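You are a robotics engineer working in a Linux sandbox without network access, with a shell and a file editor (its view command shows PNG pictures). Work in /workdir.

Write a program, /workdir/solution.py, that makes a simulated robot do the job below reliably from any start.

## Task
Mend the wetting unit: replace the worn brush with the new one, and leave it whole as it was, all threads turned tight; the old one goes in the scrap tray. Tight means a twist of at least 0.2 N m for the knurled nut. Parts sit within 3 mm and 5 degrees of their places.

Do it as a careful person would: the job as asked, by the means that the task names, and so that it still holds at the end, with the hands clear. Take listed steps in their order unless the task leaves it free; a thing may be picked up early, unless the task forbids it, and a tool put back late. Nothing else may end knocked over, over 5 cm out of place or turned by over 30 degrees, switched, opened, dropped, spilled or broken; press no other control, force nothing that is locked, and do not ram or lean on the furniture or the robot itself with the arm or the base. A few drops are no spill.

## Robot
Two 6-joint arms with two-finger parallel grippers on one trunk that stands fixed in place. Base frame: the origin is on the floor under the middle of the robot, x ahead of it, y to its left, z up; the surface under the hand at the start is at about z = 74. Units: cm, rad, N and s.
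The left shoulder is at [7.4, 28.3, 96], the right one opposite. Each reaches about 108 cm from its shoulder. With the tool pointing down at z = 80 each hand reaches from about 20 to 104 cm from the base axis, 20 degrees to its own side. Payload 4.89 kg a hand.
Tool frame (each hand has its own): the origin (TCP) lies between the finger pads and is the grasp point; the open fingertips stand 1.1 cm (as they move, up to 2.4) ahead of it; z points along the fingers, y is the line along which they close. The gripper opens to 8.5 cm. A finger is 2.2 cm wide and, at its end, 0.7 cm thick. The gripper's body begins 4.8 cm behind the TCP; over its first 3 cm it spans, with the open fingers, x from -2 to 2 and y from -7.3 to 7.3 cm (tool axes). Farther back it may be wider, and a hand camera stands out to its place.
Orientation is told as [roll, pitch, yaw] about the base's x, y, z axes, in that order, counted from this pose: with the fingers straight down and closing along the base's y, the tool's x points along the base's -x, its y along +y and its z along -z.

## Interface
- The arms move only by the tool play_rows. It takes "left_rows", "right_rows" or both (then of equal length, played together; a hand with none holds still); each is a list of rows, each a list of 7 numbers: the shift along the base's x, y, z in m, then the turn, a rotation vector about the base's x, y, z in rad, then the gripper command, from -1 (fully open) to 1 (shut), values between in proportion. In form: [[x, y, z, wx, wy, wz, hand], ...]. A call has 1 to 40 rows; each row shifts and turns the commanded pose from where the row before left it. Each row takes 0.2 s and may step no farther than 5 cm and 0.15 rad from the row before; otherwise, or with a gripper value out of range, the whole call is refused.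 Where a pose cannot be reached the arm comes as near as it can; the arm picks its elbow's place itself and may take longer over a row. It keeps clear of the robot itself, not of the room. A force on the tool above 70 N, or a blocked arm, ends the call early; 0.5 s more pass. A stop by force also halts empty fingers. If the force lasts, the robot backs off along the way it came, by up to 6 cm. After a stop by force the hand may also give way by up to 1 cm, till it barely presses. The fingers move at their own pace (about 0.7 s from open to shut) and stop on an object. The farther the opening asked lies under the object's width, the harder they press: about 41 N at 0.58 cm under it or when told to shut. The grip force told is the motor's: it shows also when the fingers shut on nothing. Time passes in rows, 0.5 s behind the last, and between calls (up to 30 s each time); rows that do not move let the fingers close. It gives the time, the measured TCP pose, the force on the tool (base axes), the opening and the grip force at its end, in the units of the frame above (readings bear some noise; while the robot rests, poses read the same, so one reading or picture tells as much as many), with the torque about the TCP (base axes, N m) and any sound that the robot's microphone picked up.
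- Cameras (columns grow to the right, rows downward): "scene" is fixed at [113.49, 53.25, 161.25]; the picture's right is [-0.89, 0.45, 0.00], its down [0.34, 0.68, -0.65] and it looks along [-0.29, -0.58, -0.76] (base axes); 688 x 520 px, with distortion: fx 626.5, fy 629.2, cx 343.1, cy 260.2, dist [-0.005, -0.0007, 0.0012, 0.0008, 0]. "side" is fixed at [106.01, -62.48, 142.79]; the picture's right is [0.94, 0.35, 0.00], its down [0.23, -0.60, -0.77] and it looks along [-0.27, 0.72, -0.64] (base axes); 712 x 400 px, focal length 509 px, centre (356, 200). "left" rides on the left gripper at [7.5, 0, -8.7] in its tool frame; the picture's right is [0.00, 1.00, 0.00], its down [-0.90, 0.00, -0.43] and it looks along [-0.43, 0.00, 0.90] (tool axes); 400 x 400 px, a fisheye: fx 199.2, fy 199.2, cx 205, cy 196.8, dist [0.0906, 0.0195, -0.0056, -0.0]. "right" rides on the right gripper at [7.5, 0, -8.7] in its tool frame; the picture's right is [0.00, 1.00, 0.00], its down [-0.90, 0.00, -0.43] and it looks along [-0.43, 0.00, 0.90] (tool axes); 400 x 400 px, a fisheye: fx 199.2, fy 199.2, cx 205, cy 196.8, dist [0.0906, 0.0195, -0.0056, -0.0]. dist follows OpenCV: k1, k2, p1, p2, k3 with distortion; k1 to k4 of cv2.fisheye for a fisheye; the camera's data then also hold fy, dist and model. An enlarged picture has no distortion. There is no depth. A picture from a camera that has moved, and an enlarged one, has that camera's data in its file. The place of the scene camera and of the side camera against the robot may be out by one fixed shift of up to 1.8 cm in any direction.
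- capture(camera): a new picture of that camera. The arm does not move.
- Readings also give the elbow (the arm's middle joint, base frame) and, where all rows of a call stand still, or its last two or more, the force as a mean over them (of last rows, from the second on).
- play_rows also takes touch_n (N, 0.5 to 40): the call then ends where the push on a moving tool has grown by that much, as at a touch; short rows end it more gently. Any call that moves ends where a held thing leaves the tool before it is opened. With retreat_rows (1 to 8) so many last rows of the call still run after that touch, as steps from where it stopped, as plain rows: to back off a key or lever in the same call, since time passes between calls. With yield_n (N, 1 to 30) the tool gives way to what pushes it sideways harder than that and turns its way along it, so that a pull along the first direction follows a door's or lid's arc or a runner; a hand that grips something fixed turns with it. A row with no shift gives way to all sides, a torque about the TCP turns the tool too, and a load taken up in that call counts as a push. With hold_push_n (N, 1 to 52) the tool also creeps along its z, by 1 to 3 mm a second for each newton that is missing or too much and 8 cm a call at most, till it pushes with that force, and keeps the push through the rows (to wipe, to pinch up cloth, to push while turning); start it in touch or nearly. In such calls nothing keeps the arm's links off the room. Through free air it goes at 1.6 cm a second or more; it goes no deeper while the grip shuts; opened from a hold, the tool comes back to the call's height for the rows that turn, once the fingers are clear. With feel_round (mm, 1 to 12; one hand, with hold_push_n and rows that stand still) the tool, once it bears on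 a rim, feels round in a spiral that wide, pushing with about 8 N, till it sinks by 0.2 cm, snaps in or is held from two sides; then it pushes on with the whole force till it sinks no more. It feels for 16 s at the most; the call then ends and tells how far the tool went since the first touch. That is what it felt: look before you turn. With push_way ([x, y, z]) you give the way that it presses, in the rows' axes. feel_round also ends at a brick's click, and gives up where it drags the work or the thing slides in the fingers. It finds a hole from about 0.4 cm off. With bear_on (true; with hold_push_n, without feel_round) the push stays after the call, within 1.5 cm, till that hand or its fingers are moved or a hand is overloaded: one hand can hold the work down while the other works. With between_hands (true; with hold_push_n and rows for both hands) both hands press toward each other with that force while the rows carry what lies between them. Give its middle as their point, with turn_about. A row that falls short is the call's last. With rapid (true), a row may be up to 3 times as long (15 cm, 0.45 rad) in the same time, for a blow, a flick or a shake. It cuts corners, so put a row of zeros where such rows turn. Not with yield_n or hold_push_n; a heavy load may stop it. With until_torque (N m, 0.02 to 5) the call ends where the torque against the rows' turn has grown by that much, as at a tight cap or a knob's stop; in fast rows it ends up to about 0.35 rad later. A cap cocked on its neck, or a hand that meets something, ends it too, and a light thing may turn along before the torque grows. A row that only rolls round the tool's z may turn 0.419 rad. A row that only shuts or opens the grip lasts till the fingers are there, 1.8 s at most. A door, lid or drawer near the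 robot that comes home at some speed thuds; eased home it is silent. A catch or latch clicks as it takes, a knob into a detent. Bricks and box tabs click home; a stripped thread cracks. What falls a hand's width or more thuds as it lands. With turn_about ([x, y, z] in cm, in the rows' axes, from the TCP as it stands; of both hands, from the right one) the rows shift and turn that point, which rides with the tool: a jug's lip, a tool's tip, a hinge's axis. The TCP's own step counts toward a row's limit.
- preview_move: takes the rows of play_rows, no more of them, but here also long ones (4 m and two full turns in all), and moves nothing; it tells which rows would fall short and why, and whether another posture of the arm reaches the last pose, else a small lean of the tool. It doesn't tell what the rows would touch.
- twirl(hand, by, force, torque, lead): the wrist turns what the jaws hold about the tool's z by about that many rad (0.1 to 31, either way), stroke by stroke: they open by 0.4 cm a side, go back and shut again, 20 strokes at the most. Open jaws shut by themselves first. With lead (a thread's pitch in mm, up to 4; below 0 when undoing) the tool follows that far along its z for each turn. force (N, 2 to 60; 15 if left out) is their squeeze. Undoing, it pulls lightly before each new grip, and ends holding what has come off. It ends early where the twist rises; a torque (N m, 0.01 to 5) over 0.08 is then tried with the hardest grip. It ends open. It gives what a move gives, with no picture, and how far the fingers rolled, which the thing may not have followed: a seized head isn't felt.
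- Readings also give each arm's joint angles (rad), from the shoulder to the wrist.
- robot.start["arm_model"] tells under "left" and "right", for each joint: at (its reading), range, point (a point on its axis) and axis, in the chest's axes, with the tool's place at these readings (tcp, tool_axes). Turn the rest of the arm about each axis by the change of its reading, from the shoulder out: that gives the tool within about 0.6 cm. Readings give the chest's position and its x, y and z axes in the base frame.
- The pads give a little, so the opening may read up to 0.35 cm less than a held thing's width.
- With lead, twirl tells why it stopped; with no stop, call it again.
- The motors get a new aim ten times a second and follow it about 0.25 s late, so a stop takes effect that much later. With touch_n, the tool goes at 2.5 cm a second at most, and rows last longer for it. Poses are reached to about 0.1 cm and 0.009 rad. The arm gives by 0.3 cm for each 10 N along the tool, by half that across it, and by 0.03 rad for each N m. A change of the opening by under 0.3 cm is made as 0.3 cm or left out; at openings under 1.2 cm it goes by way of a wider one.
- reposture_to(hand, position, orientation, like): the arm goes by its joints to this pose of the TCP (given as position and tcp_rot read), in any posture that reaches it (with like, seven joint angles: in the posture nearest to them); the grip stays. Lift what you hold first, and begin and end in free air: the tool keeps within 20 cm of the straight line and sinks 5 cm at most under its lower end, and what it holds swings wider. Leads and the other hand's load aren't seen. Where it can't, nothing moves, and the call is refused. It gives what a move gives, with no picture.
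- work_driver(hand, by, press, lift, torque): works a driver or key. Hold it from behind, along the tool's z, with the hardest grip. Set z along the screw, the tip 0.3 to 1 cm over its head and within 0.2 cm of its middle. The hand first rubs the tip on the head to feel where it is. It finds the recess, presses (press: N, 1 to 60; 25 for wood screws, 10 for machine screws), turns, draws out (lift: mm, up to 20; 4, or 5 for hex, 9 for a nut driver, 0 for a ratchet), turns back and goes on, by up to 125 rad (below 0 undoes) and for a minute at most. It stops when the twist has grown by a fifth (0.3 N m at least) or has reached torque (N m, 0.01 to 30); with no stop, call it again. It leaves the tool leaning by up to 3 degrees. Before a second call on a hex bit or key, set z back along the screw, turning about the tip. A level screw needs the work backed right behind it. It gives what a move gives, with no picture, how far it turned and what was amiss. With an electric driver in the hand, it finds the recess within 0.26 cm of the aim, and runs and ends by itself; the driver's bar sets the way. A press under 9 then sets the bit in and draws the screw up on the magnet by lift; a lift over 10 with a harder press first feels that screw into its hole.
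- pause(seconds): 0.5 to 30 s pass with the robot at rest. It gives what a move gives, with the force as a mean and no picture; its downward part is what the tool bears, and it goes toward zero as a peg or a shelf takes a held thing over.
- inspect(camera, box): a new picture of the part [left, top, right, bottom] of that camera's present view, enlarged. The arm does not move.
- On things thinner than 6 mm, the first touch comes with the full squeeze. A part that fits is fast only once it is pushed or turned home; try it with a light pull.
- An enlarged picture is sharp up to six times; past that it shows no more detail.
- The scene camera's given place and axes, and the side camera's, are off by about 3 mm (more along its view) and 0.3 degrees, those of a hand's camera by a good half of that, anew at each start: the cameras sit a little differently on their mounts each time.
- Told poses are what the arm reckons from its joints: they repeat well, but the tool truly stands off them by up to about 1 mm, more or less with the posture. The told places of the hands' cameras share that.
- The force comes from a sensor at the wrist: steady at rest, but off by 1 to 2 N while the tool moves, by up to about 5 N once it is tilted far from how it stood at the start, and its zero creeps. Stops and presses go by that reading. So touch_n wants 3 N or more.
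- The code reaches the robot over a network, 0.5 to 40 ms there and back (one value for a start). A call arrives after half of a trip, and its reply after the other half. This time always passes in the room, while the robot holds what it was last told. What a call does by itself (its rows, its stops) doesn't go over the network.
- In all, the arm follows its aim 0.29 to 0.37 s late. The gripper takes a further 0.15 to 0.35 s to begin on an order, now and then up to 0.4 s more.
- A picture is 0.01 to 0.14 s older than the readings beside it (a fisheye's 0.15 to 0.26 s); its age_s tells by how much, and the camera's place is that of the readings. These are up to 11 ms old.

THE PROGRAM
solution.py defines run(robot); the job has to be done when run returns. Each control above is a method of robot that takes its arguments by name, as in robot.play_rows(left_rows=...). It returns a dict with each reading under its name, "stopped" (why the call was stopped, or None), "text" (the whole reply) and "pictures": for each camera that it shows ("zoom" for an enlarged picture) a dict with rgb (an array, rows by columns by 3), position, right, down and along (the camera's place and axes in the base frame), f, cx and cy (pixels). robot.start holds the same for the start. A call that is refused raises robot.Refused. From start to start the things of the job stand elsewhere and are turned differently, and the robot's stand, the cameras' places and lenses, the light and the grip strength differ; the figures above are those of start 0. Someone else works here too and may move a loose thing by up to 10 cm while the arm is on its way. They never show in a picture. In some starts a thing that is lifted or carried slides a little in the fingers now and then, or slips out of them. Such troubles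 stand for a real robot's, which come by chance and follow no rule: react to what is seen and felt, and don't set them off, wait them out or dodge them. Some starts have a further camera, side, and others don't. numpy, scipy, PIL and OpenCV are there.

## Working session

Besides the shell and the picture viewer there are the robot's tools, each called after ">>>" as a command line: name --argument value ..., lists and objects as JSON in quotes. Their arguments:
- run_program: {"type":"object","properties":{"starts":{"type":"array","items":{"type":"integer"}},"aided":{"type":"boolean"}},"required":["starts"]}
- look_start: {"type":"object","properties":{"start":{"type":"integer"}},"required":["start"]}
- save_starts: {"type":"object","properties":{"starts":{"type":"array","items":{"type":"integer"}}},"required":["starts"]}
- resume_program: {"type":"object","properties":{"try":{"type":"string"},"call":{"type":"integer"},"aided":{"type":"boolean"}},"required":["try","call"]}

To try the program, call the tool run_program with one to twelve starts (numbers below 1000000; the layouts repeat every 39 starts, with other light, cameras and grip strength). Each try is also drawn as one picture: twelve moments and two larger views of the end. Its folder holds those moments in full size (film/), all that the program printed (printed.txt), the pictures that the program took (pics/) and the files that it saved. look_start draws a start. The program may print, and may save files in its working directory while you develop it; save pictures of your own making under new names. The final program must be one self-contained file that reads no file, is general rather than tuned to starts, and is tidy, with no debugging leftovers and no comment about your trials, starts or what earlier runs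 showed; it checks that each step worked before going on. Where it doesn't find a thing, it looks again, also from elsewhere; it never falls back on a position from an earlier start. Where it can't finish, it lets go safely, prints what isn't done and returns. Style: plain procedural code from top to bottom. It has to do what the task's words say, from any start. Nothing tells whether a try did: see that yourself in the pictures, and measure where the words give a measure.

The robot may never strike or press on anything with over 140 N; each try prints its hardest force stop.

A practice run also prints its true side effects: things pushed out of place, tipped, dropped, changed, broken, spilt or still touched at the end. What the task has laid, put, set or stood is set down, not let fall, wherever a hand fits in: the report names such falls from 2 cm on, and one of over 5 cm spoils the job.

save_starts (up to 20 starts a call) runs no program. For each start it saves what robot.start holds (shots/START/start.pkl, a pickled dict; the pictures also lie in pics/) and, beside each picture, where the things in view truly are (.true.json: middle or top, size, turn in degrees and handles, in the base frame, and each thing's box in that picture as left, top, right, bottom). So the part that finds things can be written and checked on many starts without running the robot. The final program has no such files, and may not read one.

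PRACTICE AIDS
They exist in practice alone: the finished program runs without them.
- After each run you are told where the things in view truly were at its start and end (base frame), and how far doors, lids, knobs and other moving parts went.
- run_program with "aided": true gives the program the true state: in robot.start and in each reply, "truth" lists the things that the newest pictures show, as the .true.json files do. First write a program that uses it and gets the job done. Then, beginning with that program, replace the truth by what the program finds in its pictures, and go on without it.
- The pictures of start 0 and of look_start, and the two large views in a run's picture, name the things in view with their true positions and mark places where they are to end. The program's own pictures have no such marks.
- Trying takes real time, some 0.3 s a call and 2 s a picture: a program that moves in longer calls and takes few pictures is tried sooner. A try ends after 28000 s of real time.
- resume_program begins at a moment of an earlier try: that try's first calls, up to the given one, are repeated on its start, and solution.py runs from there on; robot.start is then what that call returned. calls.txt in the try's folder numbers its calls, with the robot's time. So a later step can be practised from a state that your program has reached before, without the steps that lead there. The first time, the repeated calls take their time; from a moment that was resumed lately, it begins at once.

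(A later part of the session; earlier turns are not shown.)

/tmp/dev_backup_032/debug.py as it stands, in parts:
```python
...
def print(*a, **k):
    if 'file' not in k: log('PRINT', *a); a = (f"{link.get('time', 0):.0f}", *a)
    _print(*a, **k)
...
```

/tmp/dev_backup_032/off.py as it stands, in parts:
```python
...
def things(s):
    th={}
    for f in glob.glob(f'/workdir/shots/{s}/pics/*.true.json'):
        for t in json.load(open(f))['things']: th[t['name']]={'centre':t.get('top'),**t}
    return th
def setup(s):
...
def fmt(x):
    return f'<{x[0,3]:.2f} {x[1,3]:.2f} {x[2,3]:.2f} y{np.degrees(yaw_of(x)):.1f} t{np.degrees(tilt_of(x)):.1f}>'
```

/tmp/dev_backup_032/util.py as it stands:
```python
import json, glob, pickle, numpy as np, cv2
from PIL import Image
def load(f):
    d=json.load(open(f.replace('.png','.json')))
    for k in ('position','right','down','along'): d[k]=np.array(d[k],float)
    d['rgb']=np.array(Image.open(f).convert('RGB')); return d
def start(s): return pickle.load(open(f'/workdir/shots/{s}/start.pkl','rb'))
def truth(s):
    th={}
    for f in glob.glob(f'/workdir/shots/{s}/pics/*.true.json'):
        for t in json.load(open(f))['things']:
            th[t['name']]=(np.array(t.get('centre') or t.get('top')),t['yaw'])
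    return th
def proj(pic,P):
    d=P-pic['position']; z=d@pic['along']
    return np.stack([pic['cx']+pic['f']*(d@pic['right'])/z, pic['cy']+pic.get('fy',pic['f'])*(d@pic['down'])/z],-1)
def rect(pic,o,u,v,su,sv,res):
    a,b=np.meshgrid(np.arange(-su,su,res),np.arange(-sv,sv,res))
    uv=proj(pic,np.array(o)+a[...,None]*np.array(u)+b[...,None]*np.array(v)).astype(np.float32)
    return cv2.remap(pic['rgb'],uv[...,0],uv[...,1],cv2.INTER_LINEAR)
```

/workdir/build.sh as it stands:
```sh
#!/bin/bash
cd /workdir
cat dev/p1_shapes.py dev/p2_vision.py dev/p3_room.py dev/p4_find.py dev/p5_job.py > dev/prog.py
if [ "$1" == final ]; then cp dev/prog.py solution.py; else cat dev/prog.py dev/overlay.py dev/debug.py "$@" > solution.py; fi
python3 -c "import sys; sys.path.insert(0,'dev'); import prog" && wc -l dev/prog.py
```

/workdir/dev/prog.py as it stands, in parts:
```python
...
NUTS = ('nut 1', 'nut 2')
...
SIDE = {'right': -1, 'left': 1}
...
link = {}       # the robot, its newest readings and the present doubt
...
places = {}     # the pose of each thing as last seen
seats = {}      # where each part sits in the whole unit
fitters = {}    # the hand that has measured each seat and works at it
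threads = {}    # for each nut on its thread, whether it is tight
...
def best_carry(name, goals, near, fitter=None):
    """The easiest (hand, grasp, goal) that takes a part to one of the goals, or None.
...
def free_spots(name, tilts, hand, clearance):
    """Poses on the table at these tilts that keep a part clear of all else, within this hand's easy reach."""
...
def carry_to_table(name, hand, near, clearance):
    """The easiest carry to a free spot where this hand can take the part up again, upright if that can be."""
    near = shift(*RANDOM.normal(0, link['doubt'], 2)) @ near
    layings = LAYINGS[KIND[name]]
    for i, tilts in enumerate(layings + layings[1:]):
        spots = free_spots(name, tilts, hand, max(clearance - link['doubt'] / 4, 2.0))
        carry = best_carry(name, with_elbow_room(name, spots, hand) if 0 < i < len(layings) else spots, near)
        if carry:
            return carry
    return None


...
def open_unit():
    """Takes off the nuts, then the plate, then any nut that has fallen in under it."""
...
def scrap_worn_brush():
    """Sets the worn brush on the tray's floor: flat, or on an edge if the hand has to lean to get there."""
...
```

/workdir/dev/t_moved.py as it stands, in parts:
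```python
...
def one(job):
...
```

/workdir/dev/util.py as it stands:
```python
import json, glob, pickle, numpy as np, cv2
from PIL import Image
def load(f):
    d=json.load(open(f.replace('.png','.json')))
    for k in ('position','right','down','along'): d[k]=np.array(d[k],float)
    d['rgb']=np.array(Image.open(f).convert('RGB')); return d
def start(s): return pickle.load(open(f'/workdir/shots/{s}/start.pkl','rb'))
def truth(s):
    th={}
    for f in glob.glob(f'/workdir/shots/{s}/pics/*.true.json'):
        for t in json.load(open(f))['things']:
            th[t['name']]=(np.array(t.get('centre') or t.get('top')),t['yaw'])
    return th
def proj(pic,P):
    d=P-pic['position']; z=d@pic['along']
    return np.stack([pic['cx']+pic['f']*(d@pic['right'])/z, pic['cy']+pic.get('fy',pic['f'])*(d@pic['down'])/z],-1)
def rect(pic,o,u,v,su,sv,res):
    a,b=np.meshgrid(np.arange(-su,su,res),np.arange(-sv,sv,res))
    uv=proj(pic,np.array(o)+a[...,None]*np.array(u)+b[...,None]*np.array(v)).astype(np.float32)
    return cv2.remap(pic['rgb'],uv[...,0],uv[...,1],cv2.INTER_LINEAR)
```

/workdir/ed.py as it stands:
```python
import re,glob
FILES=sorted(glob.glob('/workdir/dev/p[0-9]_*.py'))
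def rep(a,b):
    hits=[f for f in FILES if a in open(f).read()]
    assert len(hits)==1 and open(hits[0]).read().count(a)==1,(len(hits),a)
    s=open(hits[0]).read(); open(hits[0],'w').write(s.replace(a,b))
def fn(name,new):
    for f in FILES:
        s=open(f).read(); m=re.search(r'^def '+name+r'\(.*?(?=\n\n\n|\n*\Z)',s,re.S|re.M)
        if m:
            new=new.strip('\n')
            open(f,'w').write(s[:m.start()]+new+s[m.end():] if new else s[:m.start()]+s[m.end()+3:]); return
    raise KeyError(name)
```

```bash
cd /workdir && sed -n 1290,1620p solution.py
```

```text
    places[name] = level(*goal[:2, 3], floor + FOOT[KIND[name]], yaw_of(goal)) if tilt_of(goal) < 0.7 else goal
    if tilt_of(goal) > 0.4 or tilt_of(end @ DOWN) > 0.4:
        lost.add(name)
        find(name)
    else:
        locate(hand, name)


def open_way(name, around):
    """The shortest free shift that takes a part to where the fingers fit round it, if there is one."""
    hand, start, boxes = nearest_hand(places[name]), places[name], SOLID[KIND[name]]
    grasps = [(start @ pose, width) for cost, pose, _, width in GRASPS[KIND[name]]
              if cost < 15 and start[2] @ pose[:, 2] < -0.99]
    least = min(gap(boxes, shift(z=0.4) @ start, around), 0) - 0.1
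    for length, a in itertools.product((2, 3.5, 5, 8), yaw_of(places['unit']) + RANDOM.permutation(24) * np.pi / 12):
        way = length * np.array([np.cos(a), np.sin(a), 0])
        if (all(gap(boxes, shift(*way * part + 0.4 * UP) @ start, around) > least for part in np.linspace(0, 1, 8))
                and any(way_in(hand, shift(*0.7 * way) @ pose, width, around) for pose, width in grasps)):
            return [way]
    return []


def way_along_trough(name):
    """The shifts that take a nut in the trough to the side wall, then along that toward the middle."""
    x, y, _ = (np.linalg.inv(places['unit']) @ places[name])[:3, 3]
    along, across = places['unit'][:3, :2].T
    return [across * np.sign(y) * max(3.45 - abs(y), 0.05), -along * np.sign(x) * min(abs(x) + 1.5, 5)]


def drag(name):
    """Takes a part that no grip can get at into the open with the shut fingertips.

    They draw it along from on top. A nut that may roll out from under them is first pushed from behind.
    """
    hand, around, middle = nearest_hand(places[name]), surroundings(name), places[name][:3, 3]
    legs = way_along_trough(name) if name in NUTS and over_unit(middle) else open_way(name, around)
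    if not legs:
        return
    rolls = name in NUTS and abs(places[name][2, 2]) < 0.9 and RANDOM.uniform(0, min(link['doubt'], 8)) < 4
    x, y, _ = middle - 2.4 * rolls * legs[-1] / np.linalg.norm(legs[-1])
    points = carried(places[name], CLOUD[KIND[name]])
    top = points[np.linalg.norm((points - middle)[:, :2], axis=1) < 1.0, 2].max() - 0.4 * rolls
    steps = [NONE, *np.linspace(sum(legs) - legs[-1], sum(legs), 5)]
    best, most = None, 0.0
    for offset, spin in itertools.product((0, -0.3, 0.3, -0.7, 0.7), SPINS[::2]):
        touch = level(x, y, top + tip_ahead(0), yaw_of(places['unit'])) @ spin @ shift(offset) @ DOWN
        spare = min(0.4, *(room(hand, shift(*step) @ touch, 0, around) for step in steps))
        if spare > most + 0.05:
            best, most = touch, spare
    if best is None:
        return
    travel(hand, shift(z=3) @ best, 0.0)
    touched = feel(hand, trimmed(hand), -UP * (3.3 if rolls else 3.6), 0.1, 4)
    if touched:
        slide(hand, shift(z=0.3 if rolls else -0.2) @ hands[hand]['aim'])
    for leg in legs if touched or rolls else []:
        feel(hand, hands[hand]['aim'], leg, 0.2, 15)
    slide(hand, shift(z=STAND_OFF) @ hands[hand]['aim'])


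def carry_out(name, carry, fitted=False):
    """Does a planned carry. Where there is none, it tries to draw the part into the open for the next try."""
    if carry is None:
        if name not in loads() and not seated(name):
            lost.add(name)
            drag(name)
        raise Trouble(f'no hand can carry the {name} from where it lies')
    hand, grasp, goal = carry
    if not hands[hand]['load']:
        pick(hand, name, grasp)
    put(hand, name, goal, fitted)


def bring(name, goals, fitted):
    """Takes a part to one of the goals; by way of the table if it needs another hand, another grip or righting."""
    hand = fitters[name] if fitted else nearest_hand(goals[0])
    for _ in range(6):
        carry = len(bumps) < 2 and best_carry(name, np.array(goals), goals[0], hand if fitted else None)
        if carry:
            return carry_out(name, carry, fitted)
        carry_out(name, carry_to_table(name, hand, (places[name] + goals[0]) / 2, 4.5))
    raise Trouble(f'the {name} cannot be brought to its place')


# ---------------------------------------------------------------------------- the nuts
# A stroke is half a turn that begins and ends with the fingers on either side of the bristles' line.

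NUT_GRASP = shift(z=1.65) @ DOWN


def go_back(hand, angle, start):
    """Lets go of a nut, rolls back above the bristles and comes down round it again."""
    aim = hands[hand]['aim']
    over = shift(z=1.8) @ aim
    play(hand, [aim, over, over, *rolled(over, angle), shift(z=1.0) @ start, start], 3.5)


def unscrew(name):
    """Undoes a nut till it follows a light pull, and lifts it off its stud."""
    hand, grasp = fitters[name], turn(z=np.pi) @ NUT_GRASP
    places[name] = level(*places[name][:3, 3], yaw_of(places['unit']))
    stand_before(hand, name, grasp, 3.6)
    if threads[name]:
        seats[name] = places[name]
    move_in(hand, name, places[name] @ grasp)
    threads[name] = False
    start = hands[hand]['aim']
    for _ in range(30):
        weight = link[hand + '_ft_force'][2]
        rise = min(PITCH / 2, seats[name][2, 3] + THREAD - places[name][2, 3])
        stroke = rolled(start, np.pi)
        pulled = shift(z=rise + 0.22) @ stroke[-1]
        play(hand, [start, *stroke, pulled], 0.0)
        check_grip(hand, name, 2.7)
        start, places[name] = shift(z=rise) @ start, shift(z=rise) @ places[name]
        if link[hand + '_ft_force'][2] > weight - 3 and not feel(hand, pulled, UP * 0.4, 0.07, 5):
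            del threads[name]
            hands[hand].update(load=name, hold=np.linalg.inv(NUT_GRASP), width=link[hand + '_grip_width'])
            return slide(hand, shift(z=1.5) @ pulled, 0.4)
        go_back(hand, -np.pi, start)
    raise Trouble(f'the {name} does not come off its thread')


def tighten(hand, zero):
    """Turns the gripped nut on in small steps. Gives the twist that two readings have borne out."""
    twists = [0.0, 0.0]
    while sorted(twists)[-2] < TWIST and len(twists) < (18 if max(twists) > 0.1 else 6):
        play(hand, [hands[hand]['aim'] @ turn(z=0.05)] * 2)
        twists.append(link[hand + '_moment'][2] - zero)
    return sorted(twists)[-2]


def screw_on(name):
    """Runs a nut down its stud, turns it tight by the measured twist and checks that it sits on the plate."""
    hand, left = fitters[name], THREAD
    places[name] = shift(z=left) @ seats[name]
    travel(hand, places[name] @ NUT_GRASP @ shift(z=-STAND_OFF), 3.6)
    move_in(hand, name, places[name] @ NUT_GRASP)
    threads[name] = False
    start = hands[hand]['aim']
    for _ in range(30):
        zero = link[hand + '_moment'][2]
        pressed = shift(z=-0.14) @ start
        stiff = play(hand, [start, pressed, *rolled(pressed, -np.pi, 0.085 if left < 0.1 else 0.4)], 0.0,
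                     until_torque=0.15)
        check_grip(hand, name, 2.7)
        twist = tighten(hand, zero) if stiff or link[hand + '_moment'][2] - zero > 0.15 else 0.0
        if twist >= TWIST_ENOUGH:
            break
        sink = min(PITCH / 2, left)
        start, left = shift(z=-sink) @ start, left - sink
        go_back(hand, wrapped(yaw_of(start) - yaw_of(hands[hand]['aim']) - 2) + 2, start)
    grip(hand, 3.2)
    slide(hand, shift(z=STAND_OFF) @ hands[hand]['aim'], 1.5)
    places[name] = seats[name]
    locate(hand, name, rise=0.25)
    if twist < TWIST_ENOUGH or not seated(name):
        raise Trouble(f'the {name} is not tight on the plate')
    threads[name] = True
    print(f'The {name} is tight at {twist:.2f} N m.')


# ---------------------------------------------------------------------------- the job

def seated(name, lift=0.0):
    """Whether a part is in its seat, or that much above it."""
    off = np.linalg.inv(seats[name]) @ places[name]
    straight = KIND[name] == 'nut' or abs(wrapped(yaw_of(off), np.pi)) < 0.06
    return name not in lost | fallen and apart(off, shift(z=lift)) < 0.25 and tilt_of(off) < 0.06 and straight


def in_tray(pose, margin):
    """Whether a brush at this pose lies inside the tray's walls by this margin."""
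    points = carried(np.linalg.inv(places['tray']) @ pose, CLOUD['brush'])
    return (np.abs(points[:, :2]) < (6.2 - margin, 4.7 - margin)).all() and points[:, 2].min() < -0.6


def scrapped():
    return not lost & {'tray', 'worn brush'} and in_tray(places['worn brush'], -1.0)


def in_the_way(name):
    """Whether a part lies on or in the unit anywhere but in its place."""
    return on_unit(name) and name not in threads and not seated(name, THREAD if name in NUTS else 0.0)


def put_aside(name, must=True):
    """Takes a loose part off the unit and sets it on the table. Tells whether it is off."""
    if on_unit(name):
        keep_track()
        carry = carry_to_table(name, fitters[name], places[name], 3.0)
        if carry or must:
            carry_out(name, carry)
    return not on_unit(name)


def set_load_down():
    hand = loaded_hand()
    if hand:
        name = hands[hand]['load']
        carry_out(name, carry_to_table(name, hand, places[name], 3.0))


def open_unit():
    """Takes off the nuts, then the plate, then any nut that has fallen in under it."""
    for name in NUTS:
        if name in threads:
            unscrew(name)
        put_aside(name, must=False)
    put_aside('plate')
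    for name in NUTS:
        put_aside(name)


def scrap_worn_brush():
    """Sets the worn brush on the tray's floor: flat, or on an edge if the hand has to lean to get there."""
    keep_track()
    leans = [turn(x, y) for x in (0, -0.35, 0.35) for y in (0, -0.3, 0.3)] + [turn(np.pi / 2), turn(-np.pi / 2)]
    rests = [shift(z=TRAY_FLOOR - FOOT['tray'] - lowest(SOLID['brush'], lean)) @ lean for lean in leans]
    goals = [places['tray'] @ level(x, y, 0, yaw) @ rest for x in (0, -1, 1, -2, 2) for y in (0, -1, 1, -2, 2)
             for yaw in np.arange(24) * np.pi / 12 for rest in rests]
    bring('worn brush', [goal for goal in goals if in_tray(goal, 0.6)], False)


def close_unit():
    """Puts the plate on and screws each nut tight. A nut that didn't get tight is taken off and begun anew."""
    if not seated('plate'):
        bring('plate', [seats['plate']], True)
    if not seated('plate'):
        raise Trouble('the plate is not in its place')
    for name in NUTS:
        if threads.get(name) is False:
            unscrew(name)
        if name not in threads:
            if not seated(name, THREAD):
                bring(name, [seats[name] @ shift(z=THREAD) @ spin for spin in SPINS[::2]], True)
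            if not seated(name, THREAD):
                raise Trouble(f'the {name} is not on its stud')
            screw_on(name)


def look_into_tray():
    hand = nearest_hand(places['tray'])
    stand_over(hand, places['tray'][:3, 3], 16)
    for name in ('tray', 'worn brush'):
        if attempt(locate, hand, name, 0.35):
            find(name)


def mend():
    """Does whatever is still to be done, in order."""
    for hand in hands:
        free_hand(hand)
    if 'tray' not in places.keys() | lost:
        survey()
    for name in sorted(lost):
        find(name)
    if link['doubt'] or 'worn brush' not in loads():
        set_load_down()
    if on_unit('worn brush') or not seated('new brush'):
        open_unit()
    for name in NUTS:
        if in_the_way(name) and not put_aside(name, must=False):
            open_unit()
    if not scrapped():
        scrap_worn_brush()
    if not seated('new brush'):
        keep_track()
        bring('new brush', [seats['new brush'] @ turn(z=yaw) for yaw in ENDWISE], True)
    if not (scrapped() and seated('new brush')):
        raise Trouble('a brush is not in its place')
    close_unit()
    look_into_tray()
    if undone():
        raise Trouble('the last look shows something out of place')


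def undone():
    """The steps that are not known to be done."""
    if not {'tray', 'new brush'} <= places.keys():
        return ['finding the unit, the tray and the new brush']
    checks = {'the worn brush in the tray': scrapped(), 'the new brush in its seat': seated('new brush'),
              'the plate in its place': seated('plate'),
              **{f'{name} tight': threads.get(name) and seated(name) for name in NUTS}}
    return [step for step, done in checks.items() if not done]


def free_hand(hand):
    """After trouble: lowers whatever the fingers pinch till it touches, lets go and draws back."""
    state = hands[hand]
    if state['load']:
        return
    if state['opening'] == 0:
        grip(hand, 0.0)
        if link[hand + '_grip_width'] > 0.4:
            feel(hand, state['aim'], UP * (table_z() + 2.3 - state['aim'][2, 3]), 0.15, 3.5)
            grip(hand, link[hand + '_grip_width'] + 1.0)
    back = min(table_z() + 11.5 - state['aim'][2, 3], 8.0)
    if back > 0:
        slide(hand, state['aim'] @ shift(z=-back), 1.0)


def withdraw(hand):
    """Lets go safely of anything still held and takes the hand clear."""
    hands[hand]['load'] = None
    free_hand(hand)
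    travel(hand, home(hand))


def run(robot):
    for state in (link, cameras, hands, places, seats, fitters, threads, lost, fallen, bumps):
        state.clear()
    link.update(robot.start, robot=robot, doubt=0.0)
    for hand in SIDE:
        base = link['chest position'] + np.array(link['arm_model'][hand]['point'][0]) @ link['chest axes']
        hands[hand] = {'base': base, 'aim': tool(hand), 'opening': WIDE, 'load': None}

    # The more often the same trouble comes back, the greater the doubt and the more the next try differs.
    troubles = []
    while len(troubles) < 25 and link['doubt'] < 24:
        trouble = attempt(mend)
        if trouble is None:
            break
        link['doubt'] = 4.0 * troubles.count(trouble)
        troubles.append(trouble)

    attempt(set_load_down)
    for hand in sorted(hands, key=lambda hand: hands[hand]['aim'][2, 3]):
        attempt(withdraw, hand)
    print('Not done: ' + ', '.join(undone()) if undone() else 'The wetting unit is mended.')
```

```bash
cd /workdir && cat runs/045_start302/printed.txt; ls runs/045_start302 runs/045_start302/film; awk 'NR>=130 && NR<=215' runs/045_start302/calls.txt | cut -c1-170; cat dev/t_plan.py | head -60
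```

```text
Trouble: no hand can carry the new brush from where it lies
Trouble: no hand can carry the new brush from where it lies
The nut 1 is tight at 0.36 N m.
The nut 2 is tight at 0.36 N m.
The wetting unit is mended.
runs/045_start302:
calls.txt
film
film.png
pics
printed.txt
solution.py

runs/045_start302/film:
00_0s.png
01_31s.png
02_70s.png
03_113s.png
04_163s.png
05_232s.png
06_277s.png
07_381s.png
08_523s.png
09_653s.png
10_764s.png
11_854s.png
130 308.0 s capture
131 314.2 s play_rows
132 314.2 s inspect
133 315.6 s play_rows
134 318.3 s play_rows
135 319.5 s play_rows
136 322.4 s play_rows
137 326.9 s play_rows
138 326.9 s inspect
139 329.1 s play_rows
140 332.8 s play_rows
141 334.0 s play_rows
142 335.7 s play_rows
143 335.7 s inspect
144 335.9 s capture
145 362.2 s play_rows
146 366.1 s play_rows
147 373.6 s play_rows
148 374.8 s play_rows
149 377.7 s play_rows
150 379.3 s play_rows
151 380.1 s play_rows
152 381.4 s play_rows
153 384.5 s play_rows
154 384.5 s capture
155 388.4 s play_rows
156 388.4 s inspect
157 392.3 s play_rows
158 392.3 s inspect
159 396.2 s play_rows
160 396.2 s inspect
161 402.1 s capture
162 429.1 s play_rows
163 436.8 s play_rows
164 438.0 s play_rows
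165 441.1 s play_rows
166 442.7 s play_rows
167 443.6 s play_rows
168 444.8 s play_rows
169 447.9 s play_rows
170 447.9 s capture
171 451.8 s play_rows
172 451.9 s inspect
173 455.7 s play_rows
174 455.8 s inspect
175 459.6 s play_rows
176 459.6 s inspect
177 466.6 s capture
178 470.0 s play_rows
179 470.0 s inspect
180 471.4 s play_rows
181 474.1 s play_rows
182 475.3 s play_rows
183 477.2 s play_rows
184 480.7 s play_rows
185 483.0 s play_rows
186 486.7 s play_rows
187 487.9 s play_rows
188 489.6 s play_rows
189 489.6 s inspect
190 493.6 s play_rows
191 499.1 s play_rows
192 499.1 s inspect
193 500.5 s play_rows
194 503.2 s play_rows
195 504.6 s play_rows
196 507.5 s play_rows
197 512.5 s play_rows
198 512.5 s inspect
199 514.1 s play_rows
200 519.1 s play_rows
201 523.2 s play_rows
202 524.1 s play_rows
203 525.3 s play_rows
204 527.2 s play_rows
205 527.2 s inspect
206 533.3 s play_rows
207 533.4 s inspect
208 534.7 s play_rows
209 537.4 s play_rows
210 539.3 s play_rows
211 541.1 s play_rows
212 546.5 s play_rows
213 546.5 s inspect
214 548.0 s play_rows
215 554.6 s play_rows
import os,sys,time; sys.path.insert(0,'/workdir/dev')
from off import *
from multiprocessing import Pool
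T=[0]; NOTES=[]
def play(hand, poses, opening=None, **limit):
    st=hands[hand]; st['aim']=poses[-1]; T[0]+=0.2*len(poses)+.5
    if opening is not None: st['opening']=opening; link[hand+'_grip_width']=st['width'] if st['load'] else opening
    if st['load']: places[st['load']]=st['aim']@st['hold']
P.play=play; P.tool=lambda hand: hands[hand]['aim']
def pick(hand,name,grasp):
    _,before,held,width=grasp
    travel(hand, places[name] @ before @ shift(z=-STAND_OFF), width+1)
    hands[hand].update(aim=places[name]@before,load=name,hold=np.linalg.inv(held),width=width); link[hand+'_grip_width']=width
    t=180-np.degrees(tilt_of(hands[hand]['aim']))
    if t>1 or grasp[0]>5: NOTES.append(f'{name[:5]}:{hand[0]}w{width}t{t:.0f}r{np.degrees(tilt_of(before@np.linalg.inv(held))):.0f}c{grasp[0]:.0f}')
    play(hand,[shift(z=rise_to_clear(hand,hands[hand]['aim']))@hands[hand]['aim']])
def put(hand,name,goal,hops):
    end=goal@np.linalg.inv(hands[hand]['hold']); travel(hand,shift(z=rise_to_clear(hand,end))@end)
    hands[hand].update(load=None,aim=end@shift(z=-STAND_OFF)); places[name]=goal; link[hand+'_grip_width']+=1; N[0]+=1
def unscrew(name):
    hand=fitters[name]
    for y in (np.pi,0): 
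        travel(hand,places[name]@turn(z=y)@NUT_GRASP@shift(z=-STAND_OFF),3.6)
    del threads[name]; places[name]=shift(z=2.3)@places[name]
    hands[hand].update(aim=places[name]@NUT_GRASP,load=name,hold=np.linalg.inv(NUT_GRASP),width=2.7); link[hand+'_grip_width']=2.7
def screw_on(name):
    travel(fitters[name],places[name]@NUT_GRASP@shift(z=-STAND_OFF),3.6); threads[name]=True; places[name]=seats[name]
N=[0]
P.pick,P.put,P.unscrew,P.screw_on=pick,put,unscrew,screw_on
P.keep_track=lambda:None; P.locate=lambda *a,**k:0
def one(job):
    s,k=job; setup(s); threads.update({n:True for n in NUTS}); NOTES.clear(); N[0]=0; T[0]=0
    r=np.random.default_rng(s*100+k)
    if k:
        name=('new brush','new brush','tray')[k%3]
        for _ in range(100):
            a=r.uniform(0,6.3); d=r.uniform(5,10); p=shift(d*np.cos(a),d*np.sin(a))@places[name]@turn(z=r.uniform(-3,3) if name!='tray' else 0)
            if surroundings(name).query(carried(p,CLOUD[KIND[name]]))[0].min()>2 and p[0,3]<105: places[name]=p; break
    link['doubt']=float(os.environ.get('DOUBT',0))
    info=f"brush {fmt(places['new brush'])} tray {fmt(places['tray'])}"
    t=time.time()
    try: mend(); res='ok'
    except Trouble as e: res='FAIL '+str(e)+info
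    return f'{s},{k} {res} n{N[0]} cpu{time.time()-t:.0f} '+' '.join(NOTES)
if __name__=='__main__':
    jobs=eval(sys.argv[1])
    with Pool(2) as p:
        out=list(p.imap(one,jobs))
    for o in out:
        if len(sys.argv)>2 or 'FAIL' in o or ':' in o or 'n8' not in o: print(o)
    print(len(out))
```

```bash
cd /workdir && cat dev/t_moved.py | head -90; cat mont.py
```

```text
import os; os.environ['OMP_NUM_THREADS']=os.environ['OPENBLAS_NUM_THREADS']='1'
import sys; sys.path.insert(0,'/workdir/dev')
from t_plan import *
import t_plan
R=[None]; MOVED=set()
def nudge(name):
    MOVED.add(name)
    for _ in range(100):
        a=R[0].uniform(0,6.3); d=R[0].uniform(5,10); p=shift(d*np.cos(a),d*np.sin(a))@places[name]
        if surroundings(name).query(carried(p,CLOUD[KIND[name]]))[0].min()>1.2 and p[0,3]<105: places[name]=p; return
def put2(hand,name,goal,fitted):
    t_plan.put(hand,name,goal,fitted)
    if not fitted and name!='worn brush' and name not in MOVED: nudge(name)
def pick2(*a): t_plan.pick(*a); bumps.clear()
def drag2(name):
    legs=open_way(name,surroundings(name)); NOTES.append('DRAG' if legs else 'NODRAG')
    if legs: places[name]=shift(*.7*legs[0])@places[name]
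P.put=put2; P.pick=pick2; P.find=lost.discard; P.drag=drag2
class Rb: Refused=KeyboardInterrupt
def one(job):
    s,k=job; setup(s); bumps.clear(); fallen.clear(); link['robot']=Rb; threads.update({n:True for n in NUTS}); NOTES.clear(); N[0]=0; MOVED.clear()
    R[0]=np.random.default_rng(s*100+k); nudge('tray')
    if k%2: nudge('new brush')
    t=time.time(); troubles=[]; res='FAIL'
    while len(troubles)<10 and link['doubt']<24:
        try: mend(); res='ok'; break
        except Trouble as e:
            e=str(e); link['doubt']=4.*troubles.count(e); troubles.append(e)
    if troubles: print(s,k,res,len(troubles),set(troubles),[n for n in NOTES if 'DRAG' in n],[fmt(places[n]) for n in places if n in troubles[-1]],f'cpu{time.time()-t:.0f}',flush=True)
    return res
if __name__=='__main__':
    with Pool(2) as p: out=list(p.imap_unordered(one,eval(sys.argv[1])))
    print(len(out),out.count('ok'))
import sys
from PIL import Image, ImageDraw
import os
out, cols, w = sys.argv[1], int(sys.argv[2]), int(sys.argv[3]); fs = sys.argv[4:]
ims=[Image.open(f).convert('RGB') for f in fs]
ims=[im.resize((w,int(im.height*w/im.width)),Image.LANCZOS) for im in ims]
h=max(im.height for im in ims)
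W=Image.new('RGB',(cols*w,h*((len(ims)+cols-1)//cols)))
for i,im in enumerate(ims):
    ImageDraw.Draw(im).text((3,3),'/'.join(fs[i].split('/')[-3:]).replace('pics/',''),fill=(255,0,255))
    W.paste(im,((i%cols)*w,(i//cols)*h))
W.save(out)
```

```bash
cd /workdir && ls runs/045_start302/pics | grep png | tr '\n' ' ' ; cat dev/off.py
```

```text
000_left.png 000_right.png 000_scene.png 000_side.png 006_scene.png 007_side.png 008_right.png 009_zoom.png 010_zoom.png 011_left.png 012_zoom.png 013_zoom.png 014_scene.png 015_side.png 016_right.png 017_left.png 020_zoom.png 022_zoom.png 023_zoom.png 026_zoom.png 027_zoom.png 029_zoom.png 030_zoom.png 032_scene.png 033_side.png 034_right.png 035_left.png 036_zoom.png 037_zoom.png 040_zoom.png 086_scene.png 093_zoom.png 097_zoom.png 138_scene.png 144_zoom.png 145_scene.png 147_zoom.png 158_zoom.png 159_scene.png 161_zoom.png 168_zoom.png 173_zoom.png 174_scene.png 186_right.png 188_zoom.png 190_zoom.png 192_zoom.png 193_scene.png 203_right.png 206_zoom.png 208_zoom.png 210_zoom.png 211_scene.png 213_zoom.png 223_zoom.png 227_zoom.png 233_zoom.png 241_zoom.png 243_zoom.png 249_zoom.png 257_zoom.png 260_zoom.png 266_zoom.png 272_zoom.png 318_zoom.png 321_zoom.png 327_zoom.png 333_zoom.png 380_zoom.png 383_zoom.png 384_zoom.png import sys; sys.path.insert(0,'/workdir/dev')
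import numpy as np, json, glob, cv2
from util import *
import prog as P
from prog import *
def things(s):
    th={}
    for f in glob.glob(f'/workdir/shots/{s}/pics/*.true.json'):
        for t in json.load(open(f))['things']: th[t['name']]={'centre':t.get('top'),**t}
    return th
def setup(s):
    for st in (link, cameras, hands, places, seats, fitters, threads, lost): st.clear()
    S=start(s); link.update(S, doubt=0.0)
    for hand in SIDE:
        base = link['chest position'] + np.array(link['arm_model'][hand]['point'][0]) @ link['chest axes']
        hands[hand] = {'base': base, 'aim': home(hand), 'opening': WIDE, 'load': None}
    th=things(s)
    c=th['clamp plate']; assemble_at(level(*c['centre'][:2],74,np.radians(c['yaw'])))
    c=th['new brush']; places['new brush']=level(*c['centre'][:2],74.9,np.radians(c['yaw']))
    c=th['scrap tray']; places['tray']=level(*c['centre'][:2],75.5,np.radians(c['yaw']))
    if 'leaflet' in th and th['leaflet']['centre'][2]>80:
        c=th['leaflet']; places['leaflet']=level(*c['centre'][:2],74,np.radians(c['yaw']))
    hand=nearest_hand(places['unit'])
    fitters.update({name: nearest_hand(seat) if name in NUTS else hand for name, seat in seats.items()})
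def fmt(x):
    return f'<{x[0,3]:.2f} {x[1,3]:.2f} {x[2,3]:.2f} y{np.degrees(yaw_of(x)):.1f} t{np.degrees(tilt_of(x)):.1f}>'
```

```bash
cd /workdir/runs/045_start302/pics && python /workdir/mont.py /tmp/m.png 3 520 174_scene.png 193_scene.png 211_scene.png 213_zoom.png 223_zoom.png 227_zoom.png
```

```text
(no output)
```

View /tmp/m.png

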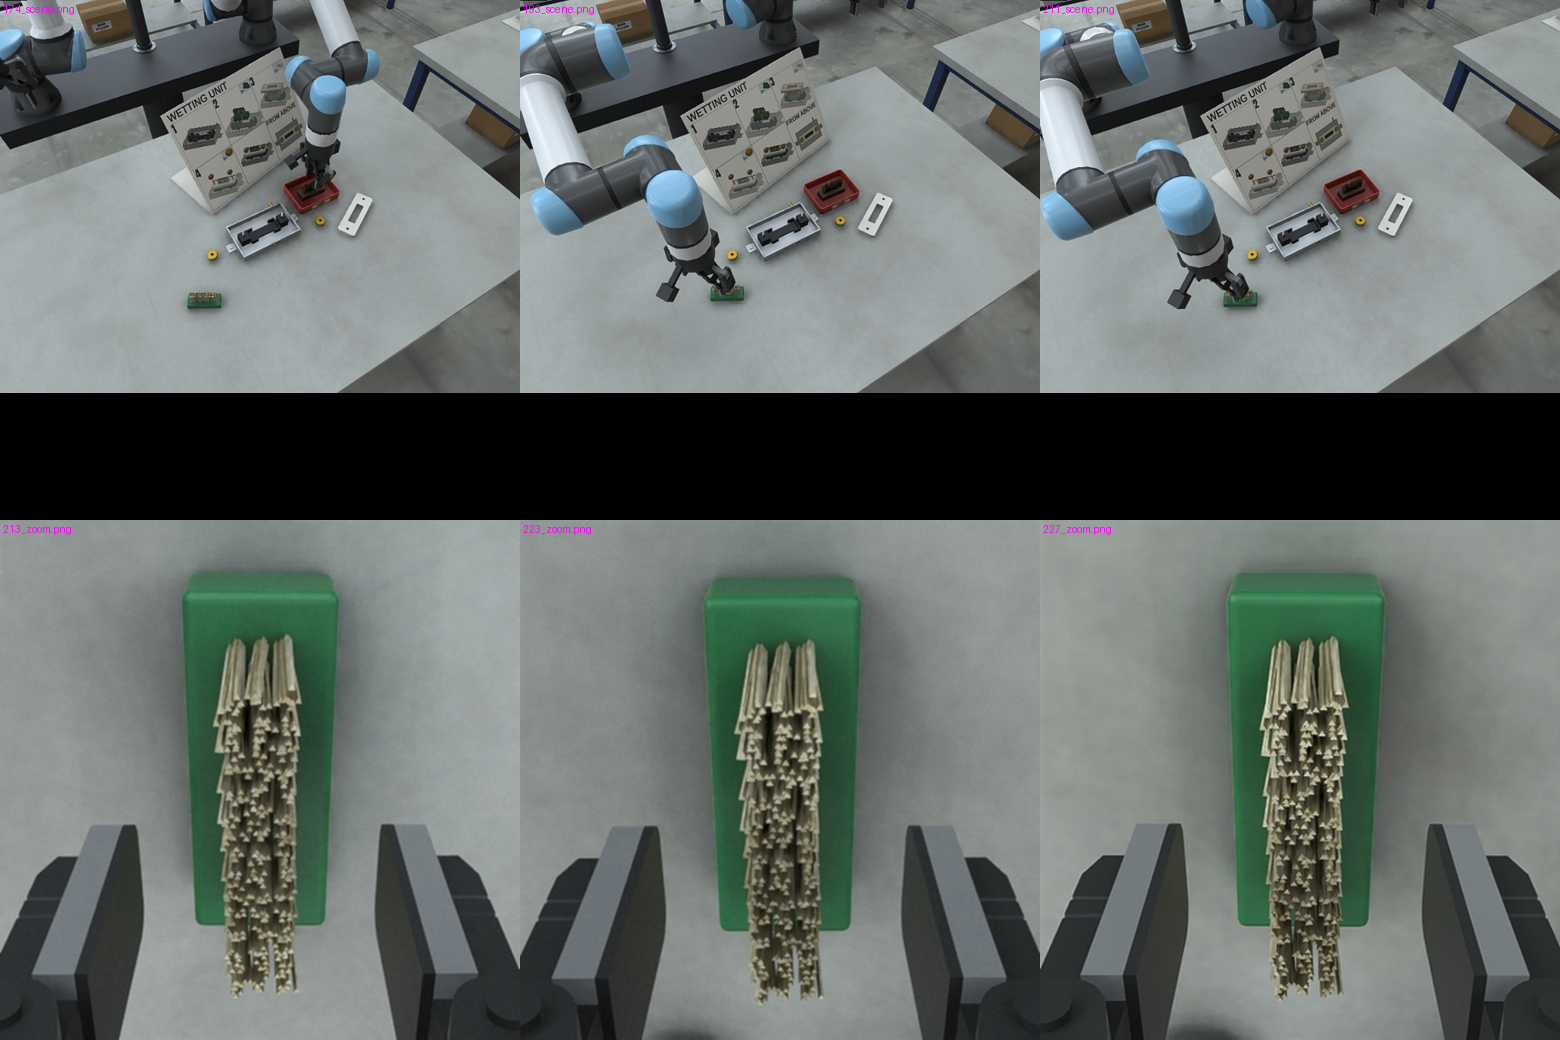

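```bash
cd /workdir && cp solution.py /tmp/final_045.py && cmp solution.py runs/045_start302/solution.py && ls shots | tr '\n' ' '; grep -n "def carry_to_table" dev/p*.py
```

```text
0 1 10 11 12 13 14 15 16 17 18 19 2 20 21 22 23 24 26 27 28 29 3 30 31 32 33 34 35 36 37 38 4 5 6 64 7 8 9 dev/p5_job.py:155:def carry_to_table(name, hand, near, clearance):
dev/prog.py:1169:def carry_to_table(name, hand, near, clearance):
```

>>> save_starts --starts '[302]'

```text
shots/302: start.pkl, pics/000_scene.true.json, pics/000_right.true.json, pics/000_left.true.json, pics/000_side.true.json
```

```bash
cd /workdir && cat > dev/t_302.py <<'EOF'
import os; os.environ['OMP_NUM_THREADS']=os.environ['OPENBLAS_NUM_THREADS']='1'
import sys; sys.path.insert(0,'/workdir/dev')
from t_plan import *
setup(302); threads.update({n:True for n in NUTS})
for n in ('plate','worn brush','new brush'): fitters[n]='left'
open_unit(); scrap_worn_brush()
for n in places: print(n, fmt(places[n]))
near=(places['new brush']+seats['new brush'])/2
for c in (4.5,3.5,2.5,2.0):
    t=time.time(); sp=free_spots('new brush',[0,15,30],'left',c)
    xy=np.unique(np.round(sp[:,:2,3]),axis=0)
    r=best_carry('new brush',sp,near)
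    print(c,len(sp),'least y',xy[np.argsort(xy[:,1])[:3]].tolist(), r and (r[0],fmt(r[2])), round(time.time()-t,1))
EOF
python dev/t_302.py
```

```text
nut 1 <84.00 -15.00 75.15 y90.0 t0.0>
nut 2 <89.00 15.00 75.15 y90.0 t0.0>
plate <91.50 25.00 74.50 y120.0 t0.0>
worn brush <79.40 18.40 75.30 y89.0 t0.0>
unit <84.00 0.00 74.00 y90.0 t0.0>
new brush <94.00 -21.60 74.90 y-118.0 t0.0>
tray <79.40 18.40 75.50 y89.0 t0.0>
leaflet <57.30 8.10 74.00 y106.0 t0.0>
4.5 1310 least y [[69.0, 32.0], [72.0, 32.0], [76.0, 32.0]] None 19.4
3.5 1764 least y [[69.0, 30.0], [72.0, 30.0], [74.0, 30.0]] None 25.5
2.5 2240 least y [[74.0, -15.0], [69.0, 25.0], [69.0, 28.0]] ('right', '<74.00 -15.00 74.90 y30.0 t0.0>') 1.1
2.0 2412 least y [[74.0, -15.0], [69.0, 25.0], [72.0, 28.0]] ('right', '<74.00 -15.00 74.90 y30.0 t0.0>') 1.0
```

```bash
cd /workdir && cp -r dev /tmp/dev_045 && cat > /tmp/e.py <<'EOF'
import sys; sys.path.insert(0,'/workdir')
from ed import *
rep('''    for i, tilts in enumerate(layings + layings[1:]):
        spots = free_spots(name, tilts, hand, max(clearance - link['doubt'] / 4, 2.0))
''','''    clearances = sorted({max(clearance - link['doubt'] / 4, 2.0), 2.0}, reverse=True)
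    for (i, tilts), clear in itertools.product(enumerate(layings + layings[1:]), clearances):
        spots = free_spots(name, tilts, hand, clear)
''')
EOF
python /tmp/e.py && ./build.sh final && cat > dev/t_mid.py <<'EOF'
import os; os.environ['OMP_NUM_THREADS']=os.environ['OPENBLAS_NUM_THREADS']='1'
import sys; sys.path.insert(0,'/workdir/dev')
import t_moved, off
from t_moved import *
H=['left']
def setup2(s):
    off.setup(s)
    for n in ('plate','worn brush','new brush'): fitters[n]=H[0]
t_moved.setup=setup2
def two(job):
    H[0]=job[2]; return job,t_moved.one(job[:2])
if __name__=='__main__':
    mids=[s for s in [*range(25),*range(26,39),64] if abs(things(s)['clamp plate']['centre'][1])<1]
    print(mids,flush=True)
    with Pool(2) as p: out=list(p.imap_unordered(two,[(s,k,h) for k in eval(sys.argv[1]) for s in mids for h in SIDE]))
    print(len(out),[j for j,r in out if r!='ok'])
EOF
timeout 570 python dev/t_mid.py "range(20,24)"
```

```text
1620 dev/prog.py
[0, 2, 4, 8, 11, 14, 16, 24, 29, 34, 36]
29 20 ok 1 {'no hand can carry the plate from where it lies'} ['DRAG'] ['<84.00 0.00 77.50 y90.0 t0.0>'] cpu38
29 21 ok 1 {'no hand can carry the plate from where it lies'} ['DRAG'] ['<84.00 0.00 77.50 y90.0 t0.0>'] cpu39
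34 21 ok 2 {'the right hand finds no clear way'} [] [] cpu47
29 22 ok 1 {'no hand can carry the plate from where it lies'} ['DRAG'] ['<84.00 0.00 77.50 y90.0 t0.0>'] cpu27
88 []
```

```bash
cd /workdir && diff /tmp/final_045.py solution.py; awk 'length>120' solution.py | wc -l; timeout 560 python dev/t_moved.py "[(s,k) for k in (30,31,33) for s in [*range(25),*range(26,39),64]]"
```

```text
1173,1174c1173,1175
<     for i, tilts in enumerate(layings + layings[1:]):
<         spots = free_spots(name, tilts, hand, max(clearance - link['doubt'] / 4, 2.0))
---
>     clearances = sorted({max(clearance - link['doubt'] / 4, 2.0), 2.0}, reverse=True)
>     for (i, tilts), clear in itertools.product(enumerate(layings + layings[1:]), clearances):
>         spots = free_spots(name, tilts, hand, clear)
0
13 30 ok 3 {'no hand can carry the plate from where it lies'} ['NODRAG', 'NODRAG', 'DRAG'] ['<79.00 -10.00 77.50 y90.0 t0.0>'] cpu54
35 30 ok 1 {'no hand can carry the plate from where it lies'} ['DRAG'] ['<84.00 -5.00 77.50 y90.0 t0.0>'] cpu15
19 31 FAIL 7 {'no hand can carry the new brush from where it lies'} ['NODRAG', 'NODRAG', 'NODRAG', 'NODRAG', 'NODRAG', 'NODRAG', 'NODRAG'] ['<103.71 -8.04 74.90 y-169.0 t0.0>'] cpu68
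34 31 ok 3 {'no hand can carry the new brush from where it lies'} ['NODRAG', 'NODRAG', 'NODRAG'] ['<84.00 0.00 76.10 y-90.0 t0.0>'] cpu62
19 33 ok 2 {'no hand can carry the new brush from where it lies'} ['NODRAG', 'NODRAG'] ['<84.00 -5.00 76.10 y-90.0 t0.0>'] cpu42
32 33 ok 2 {'the right hand finds no clear way'} [] [] cpu65
117 116
```

```bash
cd /workdir && cp dev/prog.py /tmp/prog_new.py && cp /tmp/final_045.py dev/prog.py && timeout 300 python dev/t_moved.py "[(19,31),(34,31)]"; cp /tmp/prog_new.py dev/prog.py; cmp dev/prog.py solution.py && echo final-build
```

```text
34 31 ok 3 {'no hand can carry the new brush from where it lies'} ['NODRAG', 'NODRAG', 'NODRAG'] ['<84.00 0.00 76.10 y-90.0 t0.0>'] cpu44
19 31 FAIL 7 {'no hand can carry the new brush from where it lies'} ['NODRAG', 'NODRAG', 'NODRAG', 'NODRAG', 'NODRAG', 'NODRAG', 'NODRAG'] ['<103.71 -8.04 74.90 y-169.0 t0.0>'] cpu64
2 1
final-build
```

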